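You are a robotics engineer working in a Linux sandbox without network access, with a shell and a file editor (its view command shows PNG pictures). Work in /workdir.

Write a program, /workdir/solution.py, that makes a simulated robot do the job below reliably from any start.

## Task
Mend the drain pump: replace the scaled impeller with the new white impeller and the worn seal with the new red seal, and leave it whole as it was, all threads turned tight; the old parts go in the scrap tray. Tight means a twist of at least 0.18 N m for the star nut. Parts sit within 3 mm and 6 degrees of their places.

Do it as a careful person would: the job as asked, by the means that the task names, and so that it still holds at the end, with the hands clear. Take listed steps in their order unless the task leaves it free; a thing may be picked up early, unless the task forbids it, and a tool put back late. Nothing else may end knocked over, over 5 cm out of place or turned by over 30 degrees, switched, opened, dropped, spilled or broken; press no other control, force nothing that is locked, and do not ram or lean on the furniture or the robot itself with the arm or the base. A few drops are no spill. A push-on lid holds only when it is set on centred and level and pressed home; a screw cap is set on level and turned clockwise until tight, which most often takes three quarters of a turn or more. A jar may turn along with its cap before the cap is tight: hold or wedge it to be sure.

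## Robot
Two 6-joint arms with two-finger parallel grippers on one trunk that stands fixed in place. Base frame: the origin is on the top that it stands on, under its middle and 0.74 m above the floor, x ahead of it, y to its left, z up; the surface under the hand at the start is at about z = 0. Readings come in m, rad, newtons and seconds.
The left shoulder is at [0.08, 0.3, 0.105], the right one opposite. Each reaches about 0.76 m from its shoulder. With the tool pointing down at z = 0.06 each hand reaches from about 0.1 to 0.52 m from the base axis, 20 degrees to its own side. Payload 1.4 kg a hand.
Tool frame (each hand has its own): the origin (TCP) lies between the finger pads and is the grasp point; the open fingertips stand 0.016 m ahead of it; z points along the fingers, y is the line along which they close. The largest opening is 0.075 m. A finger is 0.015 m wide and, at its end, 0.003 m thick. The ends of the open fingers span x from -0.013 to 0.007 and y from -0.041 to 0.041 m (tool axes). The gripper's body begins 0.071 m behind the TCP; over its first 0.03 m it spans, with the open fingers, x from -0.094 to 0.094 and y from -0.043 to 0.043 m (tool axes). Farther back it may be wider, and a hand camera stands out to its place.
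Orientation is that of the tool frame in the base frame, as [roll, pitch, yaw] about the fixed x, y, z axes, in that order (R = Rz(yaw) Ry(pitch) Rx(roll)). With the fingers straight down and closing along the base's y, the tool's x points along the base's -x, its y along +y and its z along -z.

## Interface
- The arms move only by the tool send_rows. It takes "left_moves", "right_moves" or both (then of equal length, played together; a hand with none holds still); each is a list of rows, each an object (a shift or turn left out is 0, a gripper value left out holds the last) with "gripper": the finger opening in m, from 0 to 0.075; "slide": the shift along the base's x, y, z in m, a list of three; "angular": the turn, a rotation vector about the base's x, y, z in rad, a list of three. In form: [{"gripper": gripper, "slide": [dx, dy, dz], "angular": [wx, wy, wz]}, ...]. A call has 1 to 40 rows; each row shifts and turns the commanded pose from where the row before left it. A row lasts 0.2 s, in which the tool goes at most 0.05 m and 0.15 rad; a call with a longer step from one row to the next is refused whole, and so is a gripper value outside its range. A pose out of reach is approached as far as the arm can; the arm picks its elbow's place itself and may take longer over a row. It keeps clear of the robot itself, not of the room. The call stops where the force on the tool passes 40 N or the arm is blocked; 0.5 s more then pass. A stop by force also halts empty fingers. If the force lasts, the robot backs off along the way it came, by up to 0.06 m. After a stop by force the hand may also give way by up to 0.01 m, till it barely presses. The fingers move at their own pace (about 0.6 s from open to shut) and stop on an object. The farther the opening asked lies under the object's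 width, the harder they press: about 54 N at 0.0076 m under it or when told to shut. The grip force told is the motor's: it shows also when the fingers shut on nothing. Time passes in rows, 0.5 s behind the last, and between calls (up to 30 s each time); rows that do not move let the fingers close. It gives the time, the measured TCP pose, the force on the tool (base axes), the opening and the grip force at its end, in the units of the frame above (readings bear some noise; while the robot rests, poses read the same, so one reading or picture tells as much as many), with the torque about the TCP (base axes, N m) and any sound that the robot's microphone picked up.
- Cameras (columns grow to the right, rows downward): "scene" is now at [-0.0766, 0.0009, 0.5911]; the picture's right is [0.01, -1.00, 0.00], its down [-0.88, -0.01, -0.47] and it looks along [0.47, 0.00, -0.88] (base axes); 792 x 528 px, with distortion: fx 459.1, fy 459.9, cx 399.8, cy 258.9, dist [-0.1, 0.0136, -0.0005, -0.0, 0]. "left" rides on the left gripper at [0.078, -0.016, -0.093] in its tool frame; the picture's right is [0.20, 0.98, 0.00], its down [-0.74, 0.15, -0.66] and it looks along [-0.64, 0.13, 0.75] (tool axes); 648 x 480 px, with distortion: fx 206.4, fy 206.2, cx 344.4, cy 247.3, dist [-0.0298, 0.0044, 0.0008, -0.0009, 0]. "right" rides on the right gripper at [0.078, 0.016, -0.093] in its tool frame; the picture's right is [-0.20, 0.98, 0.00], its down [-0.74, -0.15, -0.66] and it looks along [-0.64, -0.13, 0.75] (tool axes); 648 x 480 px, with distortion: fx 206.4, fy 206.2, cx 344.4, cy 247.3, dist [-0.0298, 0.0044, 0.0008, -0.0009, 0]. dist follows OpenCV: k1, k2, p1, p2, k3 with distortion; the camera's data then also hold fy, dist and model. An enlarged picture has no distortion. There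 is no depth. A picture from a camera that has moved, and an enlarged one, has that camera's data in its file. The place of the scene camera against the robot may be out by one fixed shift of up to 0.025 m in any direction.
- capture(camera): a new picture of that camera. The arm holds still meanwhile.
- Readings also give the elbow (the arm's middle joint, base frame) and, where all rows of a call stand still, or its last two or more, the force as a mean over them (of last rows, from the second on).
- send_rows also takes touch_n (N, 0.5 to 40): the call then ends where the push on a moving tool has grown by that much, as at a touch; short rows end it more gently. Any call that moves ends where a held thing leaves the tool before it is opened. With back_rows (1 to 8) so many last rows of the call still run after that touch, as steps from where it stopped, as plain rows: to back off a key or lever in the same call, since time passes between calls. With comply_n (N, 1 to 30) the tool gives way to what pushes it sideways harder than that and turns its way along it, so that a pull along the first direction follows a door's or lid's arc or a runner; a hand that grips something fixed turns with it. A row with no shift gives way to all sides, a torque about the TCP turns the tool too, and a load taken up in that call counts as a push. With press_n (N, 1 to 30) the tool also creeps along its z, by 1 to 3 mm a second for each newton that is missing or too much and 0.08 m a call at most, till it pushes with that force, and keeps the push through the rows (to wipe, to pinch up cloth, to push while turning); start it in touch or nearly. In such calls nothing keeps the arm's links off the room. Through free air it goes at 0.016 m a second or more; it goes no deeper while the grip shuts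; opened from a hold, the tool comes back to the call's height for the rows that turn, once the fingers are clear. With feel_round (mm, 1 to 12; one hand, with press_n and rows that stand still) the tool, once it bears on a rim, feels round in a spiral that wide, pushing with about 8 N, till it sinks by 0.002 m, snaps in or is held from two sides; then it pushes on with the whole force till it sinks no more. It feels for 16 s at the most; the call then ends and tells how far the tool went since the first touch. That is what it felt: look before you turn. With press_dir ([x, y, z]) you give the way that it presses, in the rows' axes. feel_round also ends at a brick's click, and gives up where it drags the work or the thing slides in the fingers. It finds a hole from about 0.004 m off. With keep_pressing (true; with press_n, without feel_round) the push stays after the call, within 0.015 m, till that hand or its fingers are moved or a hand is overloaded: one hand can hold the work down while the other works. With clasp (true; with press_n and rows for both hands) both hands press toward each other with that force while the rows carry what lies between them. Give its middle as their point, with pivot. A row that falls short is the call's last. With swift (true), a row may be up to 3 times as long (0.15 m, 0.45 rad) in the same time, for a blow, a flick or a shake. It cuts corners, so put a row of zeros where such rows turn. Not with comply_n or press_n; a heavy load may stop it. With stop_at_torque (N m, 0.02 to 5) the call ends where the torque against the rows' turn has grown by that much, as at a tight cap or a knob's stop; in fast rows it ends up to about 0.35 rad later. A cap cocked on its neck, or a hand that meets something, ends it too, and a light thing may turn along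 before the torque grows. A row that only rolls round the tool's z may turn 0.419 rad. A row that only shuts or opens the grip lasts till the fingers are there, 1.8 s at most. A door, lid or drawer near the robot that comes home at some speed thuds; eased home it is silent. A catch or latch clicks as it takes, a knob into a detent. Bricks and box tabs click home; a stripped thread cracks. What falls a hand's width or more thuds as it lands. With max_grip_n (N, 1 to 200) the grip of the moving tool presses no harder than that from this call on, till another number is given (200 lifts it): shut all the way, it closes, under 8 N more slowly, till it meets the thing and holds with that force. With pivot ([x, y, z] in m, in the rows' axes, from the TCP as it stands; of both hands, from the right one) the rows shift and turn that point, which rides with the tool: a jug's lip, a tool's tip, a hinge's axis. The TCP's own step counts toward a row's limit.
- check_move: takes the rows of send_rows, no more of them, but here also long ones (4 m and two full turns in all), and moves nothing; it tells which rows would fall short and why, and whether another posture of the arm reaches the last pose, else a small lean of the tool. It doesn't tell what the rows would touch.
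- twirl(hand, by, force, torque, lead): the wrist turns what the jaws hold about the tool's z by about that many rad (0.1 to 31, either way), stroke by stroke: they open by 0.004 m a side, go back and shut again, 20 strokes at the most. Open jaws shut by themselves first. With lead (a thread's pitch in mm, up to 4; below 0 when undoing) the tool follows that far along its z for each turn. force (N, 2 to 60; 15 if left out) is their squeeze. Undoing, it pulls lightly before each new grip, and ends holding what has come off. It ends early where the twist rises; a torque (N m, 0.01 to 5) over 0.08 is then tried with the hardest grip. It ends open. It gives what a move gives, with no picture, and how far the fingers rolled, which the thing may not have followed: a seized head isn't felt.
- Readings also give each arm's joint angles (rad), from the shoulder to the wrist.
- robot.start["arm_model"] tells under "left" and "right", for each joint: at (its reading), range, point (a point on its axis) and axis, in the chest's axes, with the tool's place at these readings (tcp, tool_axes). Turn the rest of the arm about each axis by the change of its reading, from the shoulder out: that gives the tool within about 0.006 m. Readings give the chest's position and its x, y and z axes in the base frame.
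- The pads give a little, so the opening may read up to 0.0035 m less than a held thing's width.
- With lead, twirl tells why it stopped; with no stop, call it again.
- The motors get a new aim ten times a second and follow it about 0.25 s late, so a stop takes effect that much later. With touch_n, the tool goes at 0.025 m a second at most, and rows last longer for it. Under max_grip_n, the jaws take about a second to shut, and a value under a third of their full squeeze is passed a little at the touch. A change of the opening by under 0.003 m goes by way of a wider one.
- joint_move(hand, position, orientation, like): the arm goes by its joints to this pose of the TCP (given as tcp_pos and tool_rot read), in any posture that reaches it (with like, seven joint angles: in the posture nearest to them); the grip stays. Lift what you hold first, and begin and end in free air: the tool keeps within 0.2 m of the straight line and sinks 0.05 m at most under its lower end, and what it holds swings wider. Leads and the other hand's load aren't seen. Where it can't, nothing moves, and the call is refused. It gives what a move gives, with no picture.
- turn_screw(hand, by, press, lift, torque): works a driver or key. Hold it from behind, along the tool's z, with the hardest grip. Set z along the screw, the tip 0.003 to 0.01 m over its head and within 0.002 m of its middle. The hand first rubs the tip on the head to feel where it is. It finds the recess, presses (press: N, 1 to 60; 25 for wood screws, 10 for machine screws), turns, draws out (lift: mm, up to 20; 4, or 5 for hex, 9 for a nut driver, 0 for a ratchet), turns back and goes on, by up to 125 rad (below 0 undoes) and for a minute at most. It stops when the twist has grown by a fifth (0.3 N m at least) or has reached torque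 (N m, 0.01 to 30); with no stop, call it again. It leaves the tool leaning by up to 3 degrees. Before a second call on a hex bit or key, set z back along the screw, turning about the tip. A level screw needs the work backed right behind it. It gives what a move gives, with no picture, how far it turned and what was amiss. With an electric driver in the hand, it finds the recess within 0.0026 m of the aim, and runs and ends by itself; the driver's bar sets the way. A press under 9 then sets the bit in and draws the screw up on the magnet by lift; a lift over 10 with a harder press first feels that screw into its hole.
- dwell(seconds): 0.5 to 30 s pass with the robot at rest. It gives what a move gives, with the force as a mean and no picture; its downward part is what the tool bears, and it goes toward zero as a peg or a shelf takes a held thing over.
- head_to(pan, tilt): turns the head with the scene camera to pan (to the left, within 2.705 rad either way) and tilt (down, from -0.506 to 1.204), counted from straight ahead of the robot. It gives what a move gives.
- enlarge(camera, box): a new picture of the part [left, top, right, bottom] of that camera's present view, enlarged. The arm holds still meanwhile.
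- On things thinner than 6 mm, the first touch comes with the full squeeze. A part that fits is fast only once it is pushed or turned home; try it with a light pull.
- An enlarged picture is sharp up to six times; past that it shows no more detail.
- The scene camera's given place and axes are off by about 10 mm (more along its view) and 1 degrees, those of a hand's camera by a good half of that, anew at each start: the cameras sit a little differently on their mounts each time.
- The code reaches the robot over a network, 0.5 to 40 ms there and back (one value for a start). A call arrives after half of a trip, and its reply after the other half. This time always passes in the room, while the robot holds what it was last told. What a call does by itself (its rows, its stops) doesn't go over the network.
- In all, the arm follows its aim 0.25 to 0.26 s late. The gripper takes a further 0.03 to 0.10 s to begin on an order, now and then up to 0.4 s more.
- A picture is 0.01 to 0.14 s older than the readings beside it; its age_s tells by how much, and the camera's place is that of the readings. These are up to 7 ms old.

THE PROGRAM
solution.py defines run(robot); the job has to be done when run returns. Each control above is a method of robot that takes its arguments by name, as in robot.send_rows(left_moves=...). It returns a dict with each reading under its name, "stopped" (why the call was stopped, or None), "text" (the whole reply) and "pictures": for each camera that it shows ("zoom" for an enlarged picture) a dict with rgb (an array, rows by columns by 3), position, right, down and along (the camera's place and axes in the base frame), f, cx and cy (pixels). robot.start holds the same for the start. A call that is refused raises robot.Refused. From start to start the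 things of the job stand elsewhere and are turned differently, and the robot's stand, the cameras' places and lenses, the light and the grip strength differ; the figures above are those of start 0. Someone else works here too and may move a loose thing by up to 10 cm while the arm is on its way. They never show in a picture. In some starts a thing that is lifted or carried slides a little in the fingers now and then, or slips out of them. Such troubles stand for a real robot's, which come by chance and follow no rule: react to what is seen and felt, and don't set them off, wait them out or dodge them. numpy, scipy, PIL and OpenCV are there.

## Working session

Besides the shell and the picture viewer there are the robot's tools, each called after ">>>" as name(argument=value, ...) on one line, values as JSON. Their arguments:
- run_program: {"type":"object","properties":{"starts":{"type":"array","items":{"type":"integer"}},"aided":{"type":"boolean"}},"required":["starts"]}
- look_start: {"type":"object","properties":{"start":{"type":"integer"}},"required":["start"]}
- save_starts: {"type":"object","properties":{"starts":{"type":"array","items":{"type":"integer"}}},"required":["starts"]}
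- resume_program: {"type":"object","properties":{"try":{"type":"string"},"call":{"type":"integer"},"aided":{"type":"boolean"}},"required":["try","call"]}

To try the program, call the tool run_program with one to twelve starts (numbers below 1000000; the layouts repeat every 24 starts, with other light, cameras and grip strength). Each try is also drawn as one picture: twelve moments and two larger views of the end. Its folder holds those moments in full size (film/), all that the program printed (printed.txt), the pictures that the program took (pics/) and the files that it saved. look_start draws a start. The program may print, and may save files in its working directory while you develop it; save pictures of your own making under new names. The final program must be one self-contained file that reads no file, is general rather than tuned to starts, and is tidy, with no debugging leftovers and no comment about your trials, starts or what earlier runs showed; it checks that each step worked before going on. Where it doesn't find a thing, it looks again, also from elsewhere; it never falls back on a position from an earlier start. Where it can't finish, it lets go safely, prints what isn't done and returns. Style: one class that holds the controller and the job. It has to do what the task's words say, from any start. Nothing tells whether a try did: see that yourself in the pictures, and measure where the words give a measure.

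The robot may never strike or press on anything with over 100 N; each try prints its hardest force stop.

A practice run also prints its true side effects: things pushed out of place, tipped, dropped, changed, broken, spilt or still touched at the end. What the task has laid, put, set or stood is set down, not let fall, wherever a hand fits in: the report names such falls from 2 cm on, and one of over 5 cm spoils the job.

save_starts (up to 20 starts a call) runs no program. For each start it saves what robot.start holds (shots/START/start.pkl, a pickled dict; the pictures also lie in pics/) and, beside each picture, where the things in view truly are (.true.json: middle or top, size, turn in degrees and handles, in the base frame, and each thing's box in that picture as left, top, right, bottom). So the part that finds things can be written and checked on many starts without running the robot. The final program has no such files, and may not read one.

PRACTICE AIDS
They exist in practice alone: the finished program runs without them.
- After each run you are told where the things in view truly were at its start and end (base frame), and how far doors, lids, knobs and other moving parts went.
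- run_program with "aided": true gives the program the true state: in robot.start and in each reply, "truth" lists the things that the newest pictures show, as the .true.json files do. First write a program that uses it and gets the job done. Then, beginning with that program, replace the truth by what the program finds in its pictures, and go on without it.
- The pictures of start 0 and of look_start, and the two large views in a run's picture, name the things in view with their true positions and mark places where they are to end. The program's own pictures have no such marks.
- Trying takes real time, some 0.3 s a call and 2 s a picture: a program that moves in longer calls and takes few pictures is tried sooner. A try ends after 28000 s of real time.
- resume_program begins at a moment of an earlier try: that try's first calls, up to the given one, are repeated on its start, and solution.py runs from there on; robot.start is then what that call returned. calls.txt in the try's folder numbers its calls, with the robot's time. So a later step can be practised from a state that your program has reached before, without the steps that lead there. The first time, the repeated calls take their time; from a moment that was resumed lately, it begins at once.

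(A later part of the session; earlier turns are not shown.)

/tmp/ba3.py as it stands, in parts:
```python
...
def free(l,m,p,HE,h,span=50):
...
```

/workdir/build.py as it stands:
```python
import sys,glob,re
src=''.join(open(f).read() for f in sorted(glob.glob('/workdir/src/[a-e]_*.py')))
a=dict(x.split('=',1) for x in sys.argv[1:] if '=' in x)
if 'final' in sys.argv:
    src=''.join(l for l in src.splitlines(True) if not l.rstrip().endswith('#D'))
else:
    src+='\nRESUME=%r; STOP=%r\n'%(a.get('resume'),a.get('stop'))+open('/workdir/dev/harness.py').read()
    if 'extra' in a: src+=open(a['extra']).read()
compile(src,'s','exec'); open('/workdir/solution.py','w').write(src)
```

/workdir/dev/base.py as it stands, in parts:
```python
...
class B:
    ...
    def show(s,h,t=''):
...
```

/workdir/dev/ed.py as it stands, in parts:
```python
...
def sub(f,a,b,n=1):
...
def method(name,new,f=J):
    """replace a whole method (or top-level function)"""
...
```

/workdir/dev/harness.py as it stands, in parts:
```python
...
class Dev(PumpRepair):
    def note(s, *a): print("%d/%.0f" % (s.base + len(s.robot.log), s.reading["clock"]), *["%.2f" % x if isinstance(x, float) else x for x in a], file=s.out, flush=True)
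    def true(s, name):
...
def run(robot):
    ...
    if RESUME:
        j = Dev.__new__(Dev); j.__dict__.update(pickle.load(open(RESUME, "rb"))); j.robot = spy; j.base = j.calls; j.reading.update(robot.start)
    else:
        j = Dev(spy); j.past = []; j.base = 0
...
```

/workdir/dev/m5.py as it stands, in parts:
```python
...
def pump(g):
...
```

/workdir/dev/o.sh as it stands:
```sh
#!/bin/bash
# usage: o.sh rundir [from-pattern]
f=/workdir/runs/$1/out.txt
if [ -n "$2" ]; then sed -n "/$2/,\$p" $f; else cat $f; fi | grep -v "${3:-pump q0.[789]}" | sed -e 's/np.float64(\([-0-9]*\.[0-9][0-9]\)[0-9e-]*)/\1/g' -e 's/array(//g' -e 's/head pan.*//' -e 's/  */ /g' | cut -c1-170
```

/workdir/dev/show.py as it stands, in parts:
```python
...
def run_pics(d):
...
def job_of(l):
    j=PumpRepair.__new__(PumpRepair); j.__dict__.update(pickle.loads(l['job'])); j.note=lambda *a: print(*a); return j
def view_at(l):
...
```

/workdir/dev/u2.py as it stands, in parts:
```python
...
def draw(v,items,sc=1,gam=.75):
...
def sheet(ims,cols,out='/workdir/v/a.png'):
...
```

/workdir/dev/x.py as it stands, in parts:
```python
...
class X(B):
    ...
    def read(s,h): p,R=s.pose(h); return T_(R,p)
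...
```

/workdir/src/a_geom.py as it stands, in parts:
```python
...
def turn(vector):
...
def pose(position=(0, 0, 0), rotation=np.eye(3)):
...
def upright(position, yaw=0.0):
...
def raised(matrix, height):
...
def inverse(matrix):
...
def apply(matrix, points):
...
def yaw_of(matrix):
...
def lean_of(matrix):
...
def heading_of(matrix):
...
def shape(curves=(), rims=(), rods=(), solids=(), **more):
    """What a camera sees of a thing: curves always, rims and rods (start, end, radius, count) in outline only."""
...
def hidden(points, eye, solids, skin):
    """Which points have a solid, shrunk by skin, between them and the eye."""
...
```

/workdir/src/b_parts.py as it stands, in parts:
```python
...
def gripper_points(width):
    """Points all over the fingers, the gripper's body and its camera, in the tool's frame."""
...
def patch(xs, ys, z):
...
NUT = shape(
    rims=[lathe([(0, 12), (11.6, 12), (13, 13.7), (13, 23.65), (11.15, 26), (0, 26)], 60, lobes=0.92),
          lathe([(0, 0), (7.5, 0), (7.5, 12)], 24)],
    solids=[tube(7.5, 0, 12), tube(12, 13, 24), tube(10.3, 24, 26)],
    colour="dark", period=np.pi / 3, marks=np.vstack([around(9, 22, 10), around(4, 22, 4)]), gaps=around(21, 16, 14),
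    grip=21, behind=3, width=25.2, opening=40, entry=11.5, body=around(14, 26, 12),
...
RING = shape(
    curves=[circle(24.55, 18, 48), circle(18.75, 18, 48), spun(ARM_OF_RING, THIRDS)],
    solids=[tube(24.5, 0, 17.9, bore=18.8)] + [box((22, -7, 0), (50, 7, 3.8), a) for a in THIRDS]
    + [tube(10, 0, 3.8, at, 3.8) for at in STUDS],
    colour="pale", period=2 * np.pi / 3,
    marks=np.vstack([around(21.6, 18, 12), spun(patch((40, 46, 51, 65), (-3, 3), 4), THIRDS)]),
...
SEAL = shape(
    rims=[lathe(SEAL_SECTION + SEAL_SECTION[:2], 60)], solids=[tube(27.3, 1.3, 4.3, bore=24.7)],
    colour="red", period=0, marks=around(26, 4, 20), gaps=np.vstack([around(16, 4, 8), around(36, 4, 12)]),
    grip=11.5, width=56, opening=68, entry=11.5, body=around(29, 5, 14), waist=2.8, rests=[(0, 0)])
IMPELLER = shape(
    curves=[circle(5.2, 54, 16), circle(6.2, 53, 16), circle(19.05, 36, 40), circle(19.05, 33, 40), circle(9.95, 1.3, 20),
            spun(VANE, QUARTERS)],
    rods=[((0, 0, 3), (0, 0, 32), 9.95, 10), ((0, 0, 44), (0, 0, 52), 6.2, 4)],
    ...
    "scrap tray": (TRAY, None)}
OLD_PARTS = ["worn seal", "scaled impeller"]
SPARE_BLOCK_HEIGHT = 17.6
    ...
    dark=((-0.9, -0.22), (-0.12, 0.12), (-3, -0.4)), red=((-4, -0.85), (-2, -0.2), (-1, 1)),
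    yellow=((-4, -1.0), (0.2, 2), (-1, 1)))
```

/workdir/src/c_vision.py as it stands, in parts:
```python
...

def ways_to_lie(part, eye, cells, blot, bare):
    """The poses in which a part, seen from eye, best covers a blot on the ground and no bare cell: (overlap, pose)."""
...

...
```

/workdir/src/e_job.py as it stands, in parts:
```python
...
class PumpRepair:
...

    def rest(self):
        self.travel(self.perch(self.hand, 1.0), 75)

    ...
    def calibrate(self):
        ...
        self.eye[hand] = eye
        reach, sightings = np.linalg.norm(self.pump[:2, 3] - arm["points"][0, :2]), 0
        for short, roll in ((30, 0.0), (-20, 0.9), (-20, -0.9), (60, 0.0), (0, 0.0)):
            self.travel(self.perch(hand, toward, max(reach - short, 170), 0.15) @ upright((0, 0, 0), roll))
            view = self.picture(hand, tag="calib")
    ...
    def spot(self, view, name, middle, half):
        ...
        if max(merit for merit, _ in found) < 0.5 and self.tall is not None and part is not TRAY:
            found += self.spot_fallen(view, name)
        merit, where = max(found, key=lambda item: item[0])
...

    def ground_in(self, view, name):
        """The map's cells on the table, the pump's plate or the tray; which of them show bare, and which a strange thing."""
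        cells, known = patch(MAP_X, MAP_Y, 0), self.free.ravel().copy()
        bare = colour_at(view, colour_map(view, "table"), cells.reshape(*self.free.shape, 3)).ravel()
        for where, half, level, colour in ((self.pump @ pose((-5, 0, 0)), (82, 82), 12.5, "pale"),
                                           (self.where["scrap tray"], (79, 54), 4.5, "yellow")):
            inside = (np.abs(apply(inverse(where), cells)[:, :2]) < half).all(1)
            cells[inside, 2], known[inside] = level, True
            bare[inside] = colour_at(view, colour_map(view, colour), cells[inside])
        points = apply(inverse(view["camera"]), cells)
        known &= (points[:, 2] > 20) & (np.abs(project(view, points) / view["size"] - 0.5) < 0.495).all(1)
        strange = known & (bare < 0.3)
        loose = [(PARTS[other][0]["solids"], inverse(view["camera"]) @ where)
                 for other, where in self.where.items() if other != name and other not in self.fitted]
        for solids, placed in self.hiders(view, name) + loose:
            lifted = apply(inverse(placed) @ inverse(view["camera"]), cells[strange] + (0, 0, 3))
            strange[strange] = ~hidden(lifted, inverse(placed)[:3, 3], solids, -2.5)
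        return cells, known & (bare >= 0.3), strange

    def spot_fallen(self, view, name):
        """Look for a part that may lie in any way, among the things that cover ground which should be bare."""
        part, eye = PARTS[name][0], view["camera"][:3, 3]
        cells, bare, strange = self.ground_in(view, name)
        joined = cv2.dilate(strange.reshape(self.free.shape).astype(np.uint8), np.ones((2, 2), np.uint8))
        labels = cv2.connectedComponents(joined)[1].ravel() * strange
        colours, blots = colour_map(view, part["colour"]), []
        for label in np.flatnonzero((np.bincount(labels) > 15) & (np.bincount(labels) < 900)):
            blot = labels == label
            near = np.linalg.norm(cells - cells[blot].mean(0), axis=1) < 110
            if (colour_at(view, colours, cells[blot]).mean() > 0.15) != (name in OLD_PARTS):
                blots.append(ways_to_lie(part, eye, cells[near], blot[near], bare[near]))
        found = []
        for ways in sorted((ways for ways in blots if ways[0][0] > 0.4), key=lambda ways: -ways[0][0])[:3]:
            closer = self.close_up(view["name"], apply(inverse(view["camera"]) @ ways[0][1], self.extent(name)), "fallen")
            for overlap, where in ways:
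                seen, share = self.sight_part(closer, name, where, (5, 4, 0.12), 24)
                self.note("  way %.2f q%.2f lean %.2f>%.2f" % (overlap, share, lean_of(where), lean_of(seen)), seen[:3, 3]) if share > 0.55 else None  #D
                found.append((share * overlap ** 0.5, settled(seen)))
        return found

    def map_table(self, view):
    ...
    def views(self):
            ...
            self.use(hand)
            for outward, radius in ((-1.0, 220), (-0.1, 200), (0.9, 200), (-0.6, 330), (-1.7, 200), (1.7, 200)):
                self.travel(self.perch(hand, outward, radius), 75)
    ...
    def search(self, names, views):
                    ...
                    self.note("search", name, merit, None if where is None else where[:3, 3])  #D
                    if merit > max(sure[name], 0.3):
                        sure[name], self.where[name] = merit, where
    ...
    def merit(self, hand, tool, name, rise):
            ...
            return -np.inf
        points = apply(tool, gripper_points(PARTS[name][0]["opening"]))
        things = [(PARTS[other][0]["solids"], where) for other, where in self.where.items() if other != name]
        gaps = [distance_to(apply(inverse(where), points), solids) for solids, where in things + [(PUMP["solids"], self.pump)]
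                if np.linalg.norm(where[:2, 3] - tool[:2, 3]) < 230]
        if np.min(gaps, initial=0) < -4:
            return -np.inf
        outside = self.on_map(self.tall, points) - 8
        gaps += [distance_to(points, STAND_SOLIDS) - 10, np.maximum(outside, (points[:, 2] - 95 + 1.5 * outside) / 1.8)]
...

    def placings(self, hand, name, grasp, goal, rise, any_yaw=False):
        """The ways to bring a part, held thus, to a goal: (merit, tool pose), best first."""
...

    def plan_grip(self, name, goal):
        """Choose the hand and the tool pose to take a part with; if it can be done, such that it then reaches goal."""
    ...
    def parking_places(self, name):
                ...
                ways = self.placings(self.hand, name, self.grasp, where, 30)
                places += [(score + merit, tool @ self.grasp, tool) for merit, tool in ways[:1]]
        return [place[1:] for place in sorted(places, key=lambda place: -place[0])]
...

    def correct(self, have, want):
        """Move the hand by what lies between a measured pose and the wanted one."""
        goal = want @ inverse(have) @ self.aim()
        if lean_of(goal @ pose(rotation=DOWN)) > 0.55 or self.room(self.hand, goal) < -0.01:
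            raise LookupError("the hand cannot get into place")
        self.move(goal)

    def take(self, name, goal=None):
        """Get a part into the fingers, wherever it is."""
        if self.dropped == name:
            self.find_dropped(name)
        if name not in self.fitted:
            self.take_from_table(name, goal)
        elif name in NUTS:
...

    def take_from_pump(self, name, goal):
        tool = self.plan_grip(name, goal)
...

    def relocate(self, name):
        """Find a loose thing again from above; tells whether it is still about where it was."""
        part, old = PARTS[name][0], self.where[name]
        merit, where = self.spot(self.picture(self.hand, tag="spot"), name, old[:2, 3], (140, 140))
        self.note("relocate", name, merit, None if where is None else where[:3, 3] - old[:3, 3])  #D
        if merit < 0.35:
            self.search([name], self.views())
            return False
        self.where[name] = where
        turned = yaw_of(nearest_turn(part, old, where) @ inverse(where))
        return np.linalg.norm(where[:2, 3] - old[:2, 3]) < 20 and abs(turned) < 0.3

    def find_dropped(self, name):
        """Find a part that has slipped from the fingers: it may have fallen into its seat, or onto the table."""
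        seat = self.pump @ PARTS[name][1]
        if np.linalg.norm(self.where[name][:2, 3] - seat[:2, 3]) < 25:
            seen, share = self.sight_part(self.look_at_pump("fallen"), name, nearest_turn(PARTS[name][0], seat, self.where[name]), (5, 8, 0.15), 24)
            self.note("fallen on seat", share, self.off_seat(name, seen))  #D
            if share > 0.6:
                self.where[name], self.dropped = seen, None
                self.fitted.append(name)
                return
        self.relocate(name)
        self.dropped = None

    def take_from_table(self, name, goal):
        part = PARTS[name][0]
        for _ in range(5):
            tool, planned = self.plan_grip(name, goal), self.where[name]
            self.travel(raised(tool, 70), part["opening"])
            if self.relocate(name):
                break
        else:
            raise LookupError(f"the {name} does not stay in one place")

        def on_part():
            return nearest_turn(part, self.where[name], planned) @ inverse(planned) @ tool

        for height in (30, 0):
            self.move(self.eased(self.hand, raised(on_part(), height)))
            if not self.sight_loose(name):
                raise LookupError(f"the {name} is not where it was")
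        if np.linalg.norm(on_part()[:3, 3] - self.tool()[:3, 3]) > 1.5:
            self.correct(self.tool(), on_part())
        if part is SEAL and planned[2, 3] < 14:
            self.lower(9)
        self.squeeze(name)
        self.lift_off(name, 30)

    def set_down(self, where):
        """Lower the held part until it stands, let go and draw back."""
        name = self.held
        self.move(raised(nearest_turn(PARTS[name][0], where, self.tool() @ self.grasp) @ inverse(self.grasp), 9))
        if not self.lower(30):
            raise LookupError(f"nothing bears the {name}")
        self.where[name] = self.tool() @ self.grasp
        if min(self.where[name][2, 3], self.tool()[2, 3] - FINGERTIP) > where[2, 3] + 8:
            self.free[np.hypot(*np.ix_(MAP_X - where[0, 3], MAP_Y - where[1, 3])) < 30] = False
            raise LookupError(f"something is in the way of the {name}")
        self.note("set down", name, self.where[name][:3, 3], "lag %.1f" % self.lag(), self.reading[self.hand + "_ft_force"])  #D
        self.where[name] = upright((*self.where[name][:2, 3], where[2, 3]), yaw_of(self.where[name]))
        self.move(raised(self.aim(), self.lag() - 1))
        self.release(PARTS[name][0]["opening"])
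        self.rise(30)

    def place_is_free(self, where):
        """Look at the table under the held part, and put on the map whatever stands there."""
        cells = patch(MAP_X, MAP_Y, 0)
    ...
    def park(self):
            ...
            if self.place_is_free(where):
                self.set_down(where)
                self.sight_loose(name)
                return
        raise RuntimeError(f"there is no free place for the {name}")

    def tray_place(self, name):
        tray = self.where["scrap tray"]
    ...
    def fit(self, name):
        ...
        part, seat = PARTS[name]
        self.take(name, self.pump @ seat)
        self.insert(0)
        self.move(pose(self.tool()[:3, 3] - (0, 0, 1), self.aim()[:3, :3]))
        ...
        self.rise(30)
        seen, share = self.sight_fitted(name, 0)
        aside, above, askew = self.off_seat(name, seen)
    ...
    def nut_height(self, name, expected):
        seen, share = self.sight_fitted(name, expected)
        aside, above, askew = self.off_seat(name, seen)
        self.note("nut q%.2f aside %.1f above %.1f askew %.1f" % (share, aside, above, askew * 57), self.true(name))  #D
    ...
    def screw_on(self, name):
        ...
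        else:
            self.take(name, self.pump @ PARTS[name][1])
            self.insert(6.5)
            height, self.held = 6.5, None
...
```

View /workdir/v/a.png

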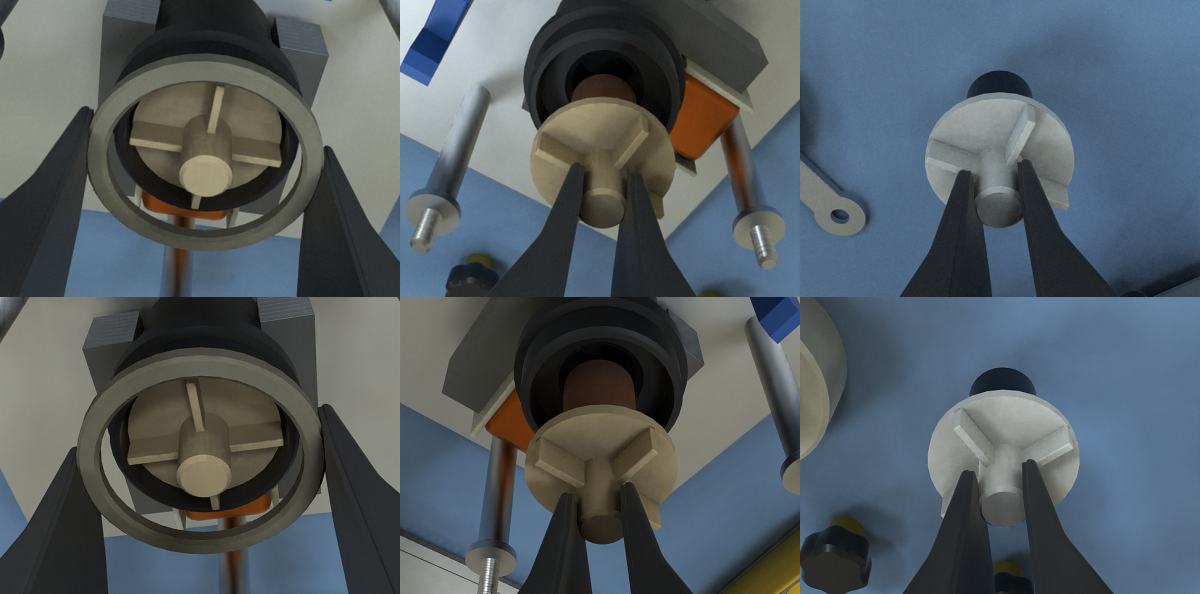

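```bash
cd /workdir; cat > /tmp/e.py <<'E'
exec(open('/workdir/dev/ed.py').read())
sub(B,'''OLD_PARTS = ["worn seal", "scaled impeller"]''','''OLD_COLOURS = {"worn seal": "pale", "scaled impeller": "tan"}''')
sub(B,'''    yellow=((-4, -1.0), (0.2, 2), (-1, 1)))''','''    yellow=((-4, -1.0), (0.2, 2), (-1, 1)), tan=((-1.4, -0.72), (-0.16, 0.11), (-1.6, 0.6)))''')
method('ways_to_lie','''
def ways_to_lie(part, eye, cells, covered):
    """How a part may lie in the middle of a square of ground cells, given which are covered (1) and which bare (-1)
    as seen from eye: (agreement, pose), best first."""
    inner, ways = cells[8:-8, 8:-8], []
    middle, step = cells[len(cells) // 2, len(cells) // 2], cells[1, 0, 0] - cells[0, 0, 0]
    for tilt, spin in part["rests"]:
        rest, turns = lying(part, turn([0, tilt, 0]) @ turn([0, 0, spin])), []
        period = 2 * np.pi if on_its_side(rest) else part["period"] if part["period"] > 2 else 0.1
        for yaw in np.arange(0, period, 0.2):
            where = upright(middle, yaw) @ rest
            cover = hidden(apply(inverse(where), inner.reshape(-1, 3)), apply(inverse(where), eye), part["solids"], -0.7)
            cover = cover.reshape(inner.shape[:2]).astype(np.float32)
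            if cover.any():
                shift = np.rint(np.argwhere(cover).mean(0) - len(cover) // 2).astype(int)
                cover = np.roll(cover, -shift, (0, 1))
                border = cv2.dilate(cover, np.ones((5, 5))) - cv2.dilate(cover, np.ones((2, 2)))
                scores = cv2.matchTemplate(covered, cover / cover.sum() - border / border.sum(), cv2.TM_CCORR) / 2
                best = np.subtract(np.unravel_index(scores.argmax(), scores.shape), 8 + shift)
                turns.append((scores.max(), pose((*best * step, 0)) @ where))
        peaks = [way for k, way in enumerate(turns) if way[0] >= max(turns[k - 1][0], turns[(k + 1) % len(turns)][0])]
        ways += sorted(peaks, key=lambda way: -way[0])[:3]
    return sorted(ways, key=lambda way: -way[0])[:8]
''',C)
method('ground_in','''
    def ground_in(self, view, name):
        """The map's cells, on the table, the pump's plate or the tray, and what a picture shows of each:
        1 if a thing covers it that is not accounted for, -1 if it is bare, else 0."""
        cells = patch(MAP_X, MAP_Y, 0).reshape(*self.free.shape, 3)
        known, bare = self.free & (self.tall > 0), colour_at(view, colour_map(view, "table"), cells)
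        for where, half, level, colour in ((self.pump @ pose((-5, 0, 0)), (82, 82), 12.5, "pale"),
                                           (self.where["scrap tray"], (79, 54), 4.5, "yellow")):
            inside = (np.abs(apply(inverse(where), cells)[..., :2]) < half).all(-1)
            cells[inside, 2], known[inside] = level, True
            bare[inside] = colour_at(view, colour_map(view, colour), cells[inside])
        into = inverse(view["camera"])
        points = apply(into, cells)
        known &= (points[..., 2] > 20) & (np.abs(project(view, points) / view["size"] - 0.5) < 0.495).all(-1)
        strange = known & (bare < 0.3)
        loose = [(PARTS[other][0]["solids"], into @ where) for other, where in self.where.items()
                 if other != name and other not in self.fitted]
        for solids, placed in self.hiders(view, name) + loose + [(STAND_SOLIDS, into)]:
            lifted = apply(inverse(placed) @ into, cells[strange] + (0, 0, 3))
            strange[strange] = ~hidden(lifted, inverse(placed)[:3, 3], solids, -2)
        return cells, strange.astype(np.float32) - (known & (bare >= 0.3))
''')
method('spot_fallen','''
    def spot_fallen(self, view, name):
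        """Look for a part that may lie in any way, wherever its colour covers ground that should be bare."""
        part, (cells, covered) = PARTS[name][0], self.ground_in(view, name)
        own = (covered > 0) & (colour_at(view, colour_map(view, OLD_COLOURS.get(name, part["colour"])), cells) > 0.4)
        labels = cv2.connectedComponents(cv2.dilate(own.astype(np.uint8), np.ones((3, 3))))[1] * own
        sizes, reach, blots, found = np.bincount(labels.ravel()), 30, [], []
        for label in np.flatnonzero((sizes > 8) & (sizes < 600)):
            i, j = np.rint(np.argwhere(labels == label).mean(0)).astype(int)
            steps = CELL * np.arange(-reach, reach + 1)
            square = patch(MAP_X[i] + steps, MAP_Y[j] + steps, np.median(cells[labels == label, 2]))
            blots.append(ways_to_lie(part, view["camera"][:3, 3], square.reshape(len(steps), -1, 3),
                                     np.pad(covered, reach)[i:i + len(steps), j:j + len(steps)]))
        for ways in sorted((ways for ways in blots if ways and ways[0][0] > 0.4), key=lambda ways: -ways[0][0])[:3]:
            closer = self.close_up(view["name"], apply(inverse(view["camera"]) @ ways[0][1], 1.3 * self.extent(name)), "fallen")
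            for agreement, where in ways:
                seen, share = self.sight_part(closer, name, where, (5, 4, 0.12), 24)
                self.note("  way %.2f q%.2f lean %.2f>%.2f" % (agreement, share, lean_of(where), lean_of(seen)), seen[:3, 3]) if share > 0.5 else None  #D
                found.append((share * max(agreement, 0) ** 0.5, settled(seen)))
        return found
''')
E
python3 /tmp/e.py; cat > /tmp/t4.py <<'E'
import sys,time
__name__='x'; sys.argv=['x','017_start43']; exec(open('/workdir/dev/show.py').read())
np.set_printoptions(suppress=True, precision=2, linewidth=200)
P=run_pics(d); E=pickle.load(open(d+'/end.pkl','rb')); cp=pickle.load(open(d+'/cp_280.pkl','rb')); ims=[]
for n in (293,294,296,302):
    j,v=view_at(P[n]); j.free=cp['free']; j.tall=cp['tall']; j.fallen={'scaled impeller'}; j.close_up=lambda *a: v
    t=time.time(); m,w=j.spot(v,'scaled impeller',(200,0),(280,720)); print(n,m,None if w is None else apply(w,(0,0,27)),time.time()-t)
    if w is not None:
        px=project(v,apply(inverse(v['camera'])@w,(0,0,27)))*3; im=draw(v,[(IMPELLER,inverse(v['camera'])@w)],3)
        im=np.pad(im,((200,200),(200,200),(0,0))); x,y=px.astype(int); ims.append(im[y:y+400,x:x+400])
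sheet(ims,4)
E
python3 /tmp/t4.py
```

```text
293 0.3545792 [215.8  -74.22  23.94] 3.833733081817627
294 0.0 None 0.3085958957672119
296 0.3936368 [248.14 -59.34  18.4 ] 2.2622034549713135
  way 0.79 q0.60 lean 1.29>1.31 [227.14 -68.96  10.56]
302 0.5340905 [250.5  -57.4   17.61] 2.2832276821136475
```

View /workdir/v/a.png

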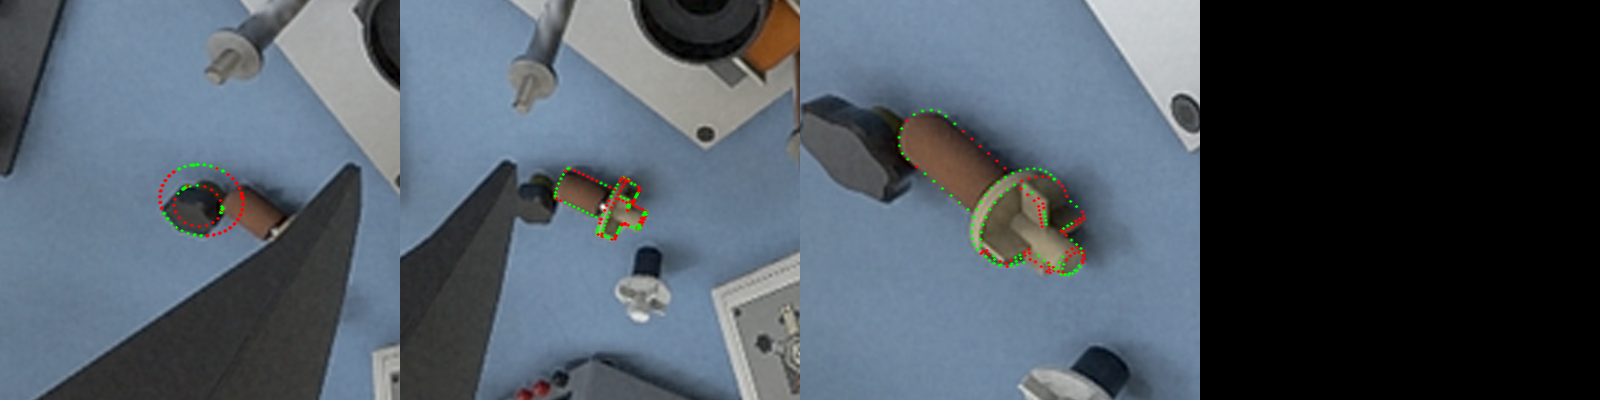

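```bash
cd /workdir; cat > /tmp/e.py <<'E'
exec(open('/workdir/dev/ed.py').read())
sub(J,'''        if np.min(gaps, initial=0) < -4:
            return -np.inf
''','''        gaps.append(np.where(gripper[:, 2] < -30, points[:, 2] - 4, 1e3))
        if np.min(gaps) < -4:
            return -np.inf
''')
sub(J,'''        points = apply(tool, gripper_points(PARTS[name][0]["opening"]))
''','''        gripper = gripper_points(PARTS[name][0]["opening"])
        points = apply(tool, gripper)
''')
method('placings','''
    def placings(self, hand, name, grasp, goal, rise):
        """The ways to bring a part, held thus, to a goal: (merit, tool pose), best first."""
        part = PARTS[name][0]
        yaws = np.arange(0, 6.2, part["period"] if part["period"] > 2 and not tipped(self.where[name]) else 0.17)
        tools = [goal @ upright((0, 0, 0), yaw) @ inverse(footing(part, grasp)) for yaw in yaws]
        ways = [(self.merit(hand, tool, name, rise) - 6 * (part is RING and k > 0), tool) for k, tool in enumerate(tools)
                if abs(wrist_of(self.arms[hand], tool)[2]) < 2.1]
        return sorted((way for way in ways if np.isfinite(way[0])), key=lambda way: -way[0])
''')
method('plan_grip','''
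    def grips(self, hand, name):
        """The tool poses in which a hand might take a part, each with its tilt."""
        part, where = PARTS[name][0], self.where[name]
        yaws = bearing(self.arms[hand], where[:3, 3]) + np.linspace(-2, 2, 25)
        if on_its_side(where):
            yaws = heading_of(where) + np.array([0, np.pi])
        tilts = np.arange(-7, 8) * 0.105 if tipped(where) else (0.0, 0.1, 0.2, 0.3, 0.4)
        return [(tilt, grip_pose(part, where, yaw, tilt)) for tilt in tilts for yaw in yaws]

    def plan_grip(self, name, goal):
        """Choose the hand and the tool pose to take a part with; if it can be done, such that it then reaches goal.
        A part that has fallen over and is to be fitted is taken such that it can be stood up."""
        part, where, options, onward = PARTS[name][0], self.where[name], [], {}
        for hand in HANDS:
            for tilt, tool in self.grips(hand, name):
                grasp = inverse(tool) @ where
                merit = self.merit(hand, tool, name, self.rise_for(name, name in self.fitted)) - 2 * (hand != self.hand)
                if not np.isfinite(merit):
                    continue
                if tipped(where) and name not in OLD_COLOURS:
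                    ground = footing(part, grasp)
                    merit -= 150 * lean_of(inverse(ground) @ grasp) + 20 * (tilt ** 2 + lean_of(ground @ pose(rotation=DOWN)) ** 2)
                elif goal is None or part is NUT:
                    merit -= 25 * tilt + 100 * (hand != self.main or part is NUT and tilt > 0)
                else:
                    key = hand, tilt, part["period"] > 2 and len(options), tipped(where) and len(options)
                    if key not in onward:
                        onward[key] = self.placings(hand, name, grasp, goal, self.rise_for(name, name not in self.fitted))
                    merit += (onward[key][0][0] if onward[key] else -200) - 25 * abs(tilt)
                options.append((merit, hand, tool))
        for merit, hand, tool in sorted(options, key=lambda option: -option[0])[:60]:
            self.use(hand)
            if self.allowed(tool):
                self.note("plan", name, hand, "%.1f" % merit, wrist_of(self.arms[hand], tool))  #D
                return tool
        raise RuntimeError(f"the {name} is out of reach")
''')
sub(J,'''places += [(score + merit, tool @ self.grasp, tool) for merit, tool in ways[:1]]''','''places += [(score + merit, tool @ footing(part, self.grasp), tool) for merit, tool in ways[:1]]''')
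method('correct','''
    def correct(self, have, want):
        """Move the hand by what lies between a measured pose and the wanted one."""
        goal, flip = want @ inverse(have) @ self.aim(), pose(rotation=DOWN)
        if lean_of(goal @ flip) > max(0.55, lean_of(self.aim() @ flip) + 0.1) or self.room(self.hand, goal) < -0.01:
            raise LookupError("the hand cannot get into place")
        self.move(goal)
''')
sub(J,'''    def take_from_pump(self, name, goal):''','''    def take_to_fit(self, name):
        """Take a part the right way up; one that has fallen over is first stood on its foot."""
        for _ in range(5):
            self.take(name, self.pump @ PARTS[name][1])
            if not tipped(self.where[name]):
                return
            self.park()
        raise RuntimeError(f"the {name} cannot be stood up")

    def take_from_pump(self, name, goal):''')
sub(J,'''        self.take(name, self.pump @ seat)
''','''        self.take_to_fit(name)
''')
sub(J,'''            self.take(name, self.pump @ PARTS[name][1])
            self.insert(6.5)''','''            self.take_to_fit(name)
            self.insert(6.5)''')
method('relocate','''
    def relocate(self, name):
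        """Find a loose thing again from above; tells whether it is still about where it was."""
        part, old = PARTS[name][0], self.where[name]
        merit, where = self.spot(self.picture(self.hand, tag="spot"), name, old[:2, 3], (140, 140))
        self.note("relocate", name, merit, None if where is None else where[:3, 3] - old[:3, 3], self.true(name))  #D
        if merit < 0.45:
            self.search([name], self.views())
            return False
        self.where[name], shift = where, shift_of(part, old, where)
        return (np.linalg.norm(apply(shift, old[:3, 3])[:2] - old[:2, 3]) < 20 and abs(yaw_of(shift)) < 0.3
                and abs(lean_of(where) - lean_of(old)) < 0.3)
''')
method('find_dropped','''
    def find_dropped(self, name):
        """Find a part that has slipped from the fingers: it may have fallen into its seat, or anywhere round about."""
        part, seat = PARTS[name][0], self.pump @ PARTS[name][1]
        if np.linalg.norm(self.where[name][:2, 3] - seat[:2, 3]) < 130:
            self.use(self.main)
            self.travel(self.over_pump(30), 75)
            seen, share = self.sight_fitted(name, 0, nearest_turn(part, seat, self.where[name]))
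            self.note("fallen on seat", share, self.off_seat(name, seen), self.true(name))  #D
            if share > 0.6:
                self.where[name], self.dropped = seen, None
                return self.fitted.append(name)
        self.relocate(name)
        self.dropped = None
''')
method('take_from_table','''
    def take_from_table(self, name, goal):
        part = PARTS[name][0]
        for _ in range(5):
            tool, planned = self.plan_grip(name, goal), self.where[name]
            self.travel(raised(tool, 70), part["opening"])
            if self.relocate(name):
                break
        else:
            raise LookupError(f"the {name} does not stay in one place")
        on_part = shift_of(part, planned, self.where[name]) @ tool
        for height in (30, 0):
            self.move(self.eased(self.hand, raised(on_part, height)))
            if not self.sight_loose(name):
                raise LookupError(f"the {name} is not where it was")
            on_part = shift_of(part, planned, self.where[name]) @ tool
        if np.linalg.norm(on_part[:3, 3] - self.tool()[:3, 3]) > 1.5:
            self.correct(self.tool(), on_part)
        if part is SEAL and planned[2, 3] < 14:
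            self.lower(9)
        self.squeeze(name)
        self.lift_off(name, 30)
''')
method('set_down','''
    def set_down(self, where):
        """Lower the held part until it is borne, let go and draw back."""
        name, part = self.held, PARTS[self.held][0]
        ground = footing(part, self.grasp)
        self.move(raised(upright(where[:3, 3], yaw_of(nearest_turn(part, where, self.tool() @ ground))) @ inverse(ground), 9))
        if not self.lower(30):
            raise LookupError(f"nothing bears the {name}")
        place = self.tool() @ ground
        if min(place[2, 3], self.tool()[2, 3] - FINGERTIP) > where[2, 3] + 8:
            self.free[np.hypot(*np.ix_(MAP_X - where[0, 3], MAP_Y - where[1, 3])) < 30] = False
            raise LookupError(f"something is in the way of the {name}")
        self.note("set down", name, place[:3, 3], "lag %.1f" % self.lag(), self.reading[self.hand + "_ft_force"])  #D
        self.where[name] = settled(upright((*place[:2, 3], where[2, 3]), yaw_of(place)) @ inverse(ground) @ self.grasp)
        self.move(raised(self.aim(), self.lag() - 1))
        self.release(part["opening"])
        self.rise(30)
''')
sub(J,'''                self.set_down(where)
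                self.sight_loose(name)
                return
''','''                self.set_down(where)
                if not self.sight_loose(name):
                    self.rise(40)
                    self.relocate(name)
                return
''')
sub(J,'''    def rest(self):
''','''    def over_pump(self, short):
        """A perch from which the hand sees the pump, short of it by so much."""
        arm, side = self.arms[self.hand], 1 if self.hand == "left" else -1
        reach = np.linalg.norm(self.pump[:2, 3] - arm["points"][0, :2])
        return self.perch(self.hand, side * bearing(arm, self.pump[:3, 3]), max(reach - short, 170), 0.15)

    def rest(self):
''')
sub(J,'''        reach, sightings = np.linalg.norm(self.pump[:2, 3] - arm["points"][0, :2]), 0
''','''        sightings = 0
''')
sub(J,'''self.travel(self.perch(hand, toward, max(reach - short, 170), 0.15) @ upright((0, 0, 0), roll))''','''self.travel(self.over_pump(short) @ upright((0, 0, 0), roll))''')
method('sight_fitted','''
    def sight_fitted(self, name, expected):
        """Measure closely a part on the pump, against the pump."""
        camera = self.look_at_pump("fitted")["camera"]
        view = self.look_at(apply(expected, self.extent(name)), "part")
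        view["camera"] = camera
        fit = self.sight_part(view, name, expected, (1.5, 2, 0.03))
        if fit[1] < 0.7:
            fit = max(fit, self.sight_part(view, name, expected, (4, 6, 0.15), 24), key=lambda item: item[1])
        return fit
''')
sub(J,'self.sight_fitted(name, 0, nearest_turn(part, seat, self.where[name]))','self.sight_fitted(name, self.seat_for(name, self.where[name]))')
sub(J,'''        part, seat = PARTS[name][0], self.pump @ PARTS[name][1]
        if np.linalg.norm(self.where[name][:2, 3] - seat[:2, 3]) < 130:''','''        if np.linalg.norm(self.where[name][:2, 3] - self.pump[:2, 3]) < 160:''')
sub(J,'self.sight_fitted(name, 0)','self.sight_fitted(name, self.where[name])')
sub(J,'self.sight_fitted(name, expected)\n        aside','self.sight_fitted(name, raised(self.pump @ PARTS[name][1], expected))\n        aside')
sub(J,'if merit > max(sure[name], 0.3):','if merit > max(sure[name], 0.4 if name in self.fallen else 0.3):')
sub(J,'((-1.0, 220), (-0.1, 200), (0.9, 200), (-0.6, 330), (-1.7, 200), (1.7, 200))','((-1.0, 220), (-0.6, 330), (-0.1, 200), (0.9, 200), (1.7, 200), (-1.7, 200))')
E
python3 /tmp/e.py; python3 build.py; cat dev/mkcp.py; cat > /tmp/t6.py <<'E'
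import sys,time
__name__='x'; sys.argv=['x','017_start43']; exec(open('/workdir/dev/show.py').read())
np.set_printoptions(suppress=True, precision=2, linewidth=200)
P=run_pics(d); cp=pickle.load(open(d+'/cp_280.pkl','rb'))
j,v=view_at(P[294]); j.free=cp['free']; j.tall=cp['tall']; j.fallen={'scaled impeller'}
c,cov=j.ground_in(v,'scaled impeller'); t=tints(v['rgb'])-v['table']
print(sample(t,project(v,apply(inverse(v['camera']),c[cov>0])))[:,0][np.linalg.norm(c[cov>0][:,:2]-(250,-62),axis=1)<18] if 0 else sample(t,project(v,apply(inverse(v['camera']),c[cov>0]))).reshape(-1,3)[np.linalg.norm(c[cov>0][:,:2]-(255,-62),axis=1)<16][::3])
E
python3 /tmp/t6.py
```

```text
# usage: mkcp.py run call  -> cps/cp.pkl (call must be a picture call)
import sys,pickle,glob,re
d='/workdir/runs/'+sys.argv[1]; n=int(sys.argv[2]); L=pickle.load(open(d+'/log.pkl','rb')); e=pickle.load(open(d+'/end.pkl','rb'))
s=pickle.loads(L[n-1-e['base']]['job']); s['free'],s['tall']=e['free'],e['tall']; s['calls']=n; s['past']=s['past'][:-1]
pickle.dump(s,open('/workdir/cps/cp.pkl','wb')); print(s['past'][-1:],s['held'],s['hand'])
[]
```

```bash
cd /workdir; cat > /tmp/e.py <<'E'
exec(open('/workdir/dev/ed.py').read())
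sub(J,'''        for solids, placed in self.hiders(view, name) + loose + [(STAND_SOLIDS, into)]:''','''        for solids, placed in self.hiders(view, name) + loose + [(STAND_SOLIDS, into)] * (view["name"] != "scene"):''')
sub('/workdir/dev/harness.py','''j.robot = spy; j.base = j.calls; j.reading.update(robot.start)''','''j.robot = spy; j.base = j.calls; j.reading.update(robot.start)
        j.__dict__.setdefault("fallen", {j.dropped} - {None})''')
sub('/workdir/dev/show.py','''j.__dict__.update(pickle.loads(l['job']));''','''j.__dict__.update(pickle.loads(l['job'])); j.__dict__.setdefault('fallen',set());''')
E
python3 /tmp/e.py; python3 /tmp/t4.py; python3 dev/mkcp.py 017_start43 293; python3 build.py resume=/workdir/cps/cp.pkl stop="fit the red seal"
```

```text
293 0.3545792 [215.8  -74.22  23.94] 4.069010019302368
294 0.40318042 [249.15 -59.96  18.45] 2.2053210735321045
296 0.3936368 [248.14 -59.34  18.4 ] 2.3020594120025635
  way 0.79 q0.60 lean 1.29>1.31 [227.14 -68.96  10.56]
302 0.5340905 [250.5  -57.4   17.61] 2.2981393337249756
['scrap the worn seal'] None left
```

>>> resume_program(try="017_start43", call=293, aided=true)

```text
start 43: the program ran to its end; ended at 630 s after 88 calls; force stops 0; side effects: none; picture: runs/018_start43/film.png
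truly, at the start (base frame, m): white impeller middle [0.314, -0.096, 0.027], turned -84.0 degrees; red seal middle [0.118, -0.159, 0.021], turned -68.0 degrees; pump housing middle [0.167, 0.1, 0.091], turned -90.0 degrees; clamp ring middle [0.2, 0.1, 0.097], turned -90.0 degrees; star nut middle [0.243, 0.1, 0.105], turned -90.0 degrees; star nut middle [0.156, 0.15, 0.105], turned -90.0 degrees; star nut middle [0.156, 0.05, 0.105], turned -90.0 degrees; scrap top [0.235, 0.35, 0.004], turned -106.0 degrees; bench meter middle [0.49, -0.36, 0.045], turned -90.0 degrees; second bench meter range knob middle [0.363, -0.421, 0.05], turned to 0.0 degrees (shut 0.0, open 180.0); pump leaflet middle [0.484, 0.11, 0.133], turned -94.0 degrees; scrap tray middle [0.235, 0.35, 0.015], turned -106.0 degrees; spares block middle [0.107, -0.129, 0.011], turned -68.0 degrees; notebook middle [0.505, -0.644, 0.007], turned -95.0 degrees
truly, at the end (base frame, m): white impeller middle [0.186, 0.1, 0.053], turned -70.0 degrees; red seal middle [0.118, -0.159, 0.021], turned -68.0 degrees; pump housing middle [0.316, 0.518, 0.031], turned 82.0 degrees; clamp ring middle [0.109, 0.579, 0.009], turned 53.0 degrees; star nut middle [0.219, -0.092, 0.013], turned 103.0 degrees; star nut middle [0.321, 0.21, 0.013], turned -68.0 degrees; scaled impeller middle [0.229, 0.332, 0.02], turned 104.0 degrees; worn seal middle [0.243, 0.384, 0.007], turned -64.0 degrees; scrap top [0.233, 0.355, 0.004], turned -106.0 degrees; second bench meter range knob middle [0.363, -0.421, 0.05], turned to 0.0 degrees (shut 0.0, open 180.0); spares block middle [0.107, -0.129, 0.011], turned -68.0 degrees; scrap tray middle [0.233, 0.355, 0.015], turned -106.0 degrees; pump leaflet middle [0.484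, 0.11, 0.133], turned -94.0 degrees; door lock middle [0.135, -0.795, 0.01], turned -82.0 degrees; bench meter middle [0.49, -0.36, 0.045], turned -90.0 degrees; notebook middle [0.505, -0.644, 0.007], turned -95.0 degrees
truly, parts that move: second bench meter range knob turns from 0 (shut) to 180 (open) degrees: 0 at the start, 0 to 0 on the way, 0 at the end; brown mailer left inner wall turns from 90 (shut) to 0 (open) degrees: 0 at the start, 0 to 0 on the way, 0 at the end
```

```bash
cd /workdir; dev/o.sh 018_start43 | head -60; python3 dev/tr.py 018_start43 294 345 "scaled impeller" | cut -c1-150
```

```text
293/523 ===== scrap the scaled impeller
296/526 fallen on seat 0.33 (4.21, 1.35, 0.05) 
298/526 way 0.71 q0.75 lean 1.29>1.30 [226. -72. 9.9]
298/526 relocate scaled impeller 0.63040483 [ 22.1 -209.8 -113.3] TRUE [249, -60, 16] yaw -118.0 tilt 74
299/526 plan scaled impeller left -12.4 [ 0. 0. -1.7]
302/539 way 0.75 q0.52 lean 1.29>1.27 [229.1 -73.7 8.7]
302/539 relocate scaled impeller 0.44887576 [ 3.1 -1.8 -1.2] TRUE [249, -60, 16] yaw -118.0 tilt 74
304/539 way 0.71 q0.68 lean 1.29>1.30 [226.7 -72.3 7.7]
304/539 search scaled impeller 0.5706676 [226.7 -72.3 7.7]
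305/539 plan scaled impeller left -13.3 [ 0.1 -0. -1.7]
308/550 way 0.72 q0.84 lean 1.29>1.29 [227.5 -71.8 9.9]
308/550 relocate scaled impeller 0.7106488 [ 0.7 0.5 2.2] TRUE [249, -60, 16] yaw -118.0 tilt 74
310/554 standing q0.88 [-0.1 0. -0.7 0.1 0.3 -0.1]
312/556 standing q0.84 [ 0.3 0.1 -0.5 -0.4 0. -0.9]
316/561 held q0.84 moved [-1.1 -0.7 -4.1 -0.9 0.1 21.7]
320/572 relocate scrap tray 0.58220977 [-1. 5.2 -2.9] TRUE [233, 355, 15] yaw -106.0 tilt 0
321/572 held q0.87 moved [ 0.2 0.1 -0. -0. -0.2 68.8]
323/575 standing q0.91 [ 0.8 0.5 1.8 0.2 -0.3 0.1]
332/582 set down scaled impeller [ 221.9 325.3 2.5] lag 5.3 [-0.1, -0.3, 7.3]
335/586 ===== fit the white impeller
336/586 plan white impeller left -21.4 [-0. -0.2 -0.2]
338/595 relocate white impeller 0.6093227 [-1.1 -1.2 -0.3] TRUE [314, -96, 27] yaw -84.0 tilt 0
340/598 standing q0.88 [-0.4 0.5 -0. -0.2 -0.1 0.3]
342/600 standing q0.81 [-0.5 0. 0.5 -0.3 -0.1 0.1]
346/606 held q0.83 moved [-0.1 0.6 0.2 -0.2 -0.2 -0. ]
350/610 held q0.79 moved [-0.1 0.2 0.1 0.1 0.1 0.1]
350/610 line up 34.0 [-1.5 -0.8 42.4 0.3 -0. 0. ]
353/612 held q0.76 moved [-0. 0.1 -0.1 0.2 -0. 0.1]
353/612 line up 34.0 [ 1.2 1. 34.7 0.4 -0.1 -0. ]
356/613 held q0.78 moved [ 0. -0. 0. -0.1 -0.1 0. ]
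356/613 line up 34.0 [ 1.3 0.5 34. -0.2 -0.3 0. ]
359/614 held q0.78 moved [-0. -0. -0. -0. 0.1 -0.2]
359/614 line up 34.0 [ 0.5 0.2 33.5 -0.3 0.1 0. ]
376/626 held q0.84 moved [ 0.1 0.2 -0.1 0.3 0. 0.3]
376/626 inserted white impeller aside 1.1 above 0.5 askew 0.6 [-0.3, -0.1, 2.9]
381/630 fitted white impeller q0.85 aside 0.6 above 0.7 askew 0.3 TRUE [186, 100, 53] yaw -70.0 tilt 0
381/630 ===== fit the red seal
381/630 END real 183
294 10 rows t525.5 [166, 120, 188] w74.8 F[0.3, -0.6, 0.1]   [([249, -60, 16], -118.0, 74)]
296  []
297  [([249, -60, 16], -118.0, 74)]
300 27 rows t539.2 [265, -54, 112] w26.0 F[0.8, -0.4, 0.0]   
306 13 rows t549.7 [264, -53, 108] w26.0 F[-0.9, 0.1, -0.1]   
309 6 rows t553.8 [266, -56, 72] w26.0 F[-0.1, -0.6, -0.2]   
311 5 rows t555.7 [266, -56, 42] w26.2 F[-1.1, -0.3, 0.5]   [([249, -60, 16], -120.0, 74)]
313 2 rows t557.0 [264, -54, 39] w26.0 F[-1.6, 2.8, 1.0]   [([248, -59, 17], -139.0, 74)]
314 1 rows t558.5 [264, -55, 39] w11.5 F[-1.2, 2.0, 0.9]   [([247, -62, 16], -116.0, 74)]
315 9 rows t560.8 [265, -54, 59] w11.5 F[-0.6, -0.1, -0.2]   [([247, -62, 36], -115.0, 74)]
318 40 rows t570.2 [232, 290, 184] w11.5 F[0.8, 0.2, 0.5]   [([248, 308, 168], 118.0, 80)]
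319 7 rows t572.1 [218, 306, 149] w11.5 F[1.1, -0.4, -0.8]   [([228, 326, 131], 105.0, 74)]
322 6 rows t574.6 [219, 308, 83] w11.5 F[-0.2, -0.1, -1.0]   [([230, 327, 65], 104.0, 74)]
324 6 rows t576.4 [219, 314, 48] w11.5 F[0.1, 0.2, 0.0]   [([230, 333, 30], 105.0, 74)]
325 1 rows t577.2 [219, 314, 44] w11.5 F[-0.8, -1.0, -0.8]   [([229, 333, 26], 104.0, 74)]
326 1 rows t577.9 [219, 313, 42] w11.5 F[0.8, -1.2, 3.5]   [([230, 333, 25], 105.0, 74)]
327 1 rows t578.7 [219, 314, 42] w11.5 F[-0.1, -2.1, 4.5]   [([229, 333, 25], 105.0, 74)]
328 1 rows t579.4 [219, 314, 41] w11.5 F[-0.5, -1.0, 7.1]   [([229, 332, 24], 106.0, 74)]
329 1 rows t580.2 [218, 313, 37] w11.5 F[1.0, 0.5, 8.6]   [([229, 332, 20], 106.0, 74)]
330 1 rows t580.9 [218, 312, 37] w11.5 F[-1.1, -0.1, 9.0]   
331 1 rows t581.6 [218, 313, 37] w11.5 F[-0.8, 0.0, 12.2]   
332 1 rows t582.4 [218, 313, 37] w11.5 F[-0.1, -0.3, 7.3]   
333 2 rows t583.4 [218, 312, 38] w11.5 F[-0.6, 0.2, 2.8]   
334 1 rows t584.3 [219, 313, 38] w26.5 F[-0.2, 0.5, -0.5]   [([229, 332, 20], 104.0, 74)]
335 5 rows t585.8 [219, 313, 63] w26.5 F[0.6, 0.2, 0.0]   
337 38 rows t595.4 [310, -100, 136] w26.5 F[0.1, -1.7, 0.7]   
338  []
339 6 rows t598.5 [309, -101, 101] w26.5 F[-0.6, 0.4, 0.7]   
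341 5 rows t600.4 [308, -101, 67] w26.5 F[0.0, -1.4, -0.3]   
343 2 rows t601.7 [306, -100, 69] w26.5 F[0.8, 0.6, 1.0]   
344 1 rows t603.3 [306, -101, 72] w11.1 F[-0.5, 1.2, 0.8]   
345 9 rows t605.6 [307, -101, 102] w11.1 F[0.0, 1.0, -0.5]   
```

```bash
cd /workdir; cat > dev/drop.py <<'E'

_travel = Dev.travel
def _drop_travel(s, goal, opening=None):
    if s.held and not tipped(s.where[s.held]) and DROPS.get(s.held):
        frac, lean = DROPS[s.held].pop(0)
        steps = s.route(s.hand, s.aim(), goal)
        k = frac if isinstance(frac, int) else int(frac * len(steps))
        if k: s.play(steps[:k])
        if lean:
            a = s.aim(); w = wrist_of(s.arms[s.hand], a); w[1] -= lean
            s.move(tool_at(s.arms[s.hand], a[:3, 3], w))
        s.note("TEST DROP", s.held, s.tool()[:3, 3])
        s.play([min(75, s.width() + 14)]); s.play([0])
    return _travel(s, goal, opening)
Dev.travel = _drop_travel
E
cat > /tmp/d1.py <<'E'
DROPS={"white impeller":[(2,0.5)],"red seal":[(0.5,0.3)],"housing":[(2,0.8)],"clamp ring":[(4,0.2)],"first nut":[(1,0.5)],"second nut":[(0.4,0)],"third nut":[(0.9,0)]}
E
cat dev/drop.py >> /tmp/d1.py; ls runs/017_start40/cp_*; grep "=====" runs/017_start40/out.txt | sed -n 8p
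```

```text
runs/017_start40/cp_0.pkl
runs/017_start40/cp_140.pkl
runs/017_start40/cp_16.pkl
runs/017_start40/cp_201.pkl
runs/017_start40/cp_226.pkl
runs/017_start40/cp_251.pkl
runs/017_start40/cp_275.pkl
runs/017_start40/cp_300.pkl
runs/017_start40/cp_349.pkl
runs/017_start40/cp_394.pkl
runs/017_start40/cp_431.pkl
runs/017_start40/cp_472.pkl
runs/017_start40/cp_541.pkl
runs/017_start40/cp_612.pkl
runs/017_start40/cp_684.pkl
runs/017_start40/cp_697.pkl
runs/017_start40/cp_710.pkl
runs/017_start40/cp_723.pkl
runs/017_start40/cp_78.pkl
275/470 ===== scrap the scaled impeller
```

```bash
cd /workdir; python3 build.py resume=/workdir/runs/017_start40/cp_300.pkl extra=/tmp/d1.py stop="tighten the first nut"
```

```text
(no output)
```

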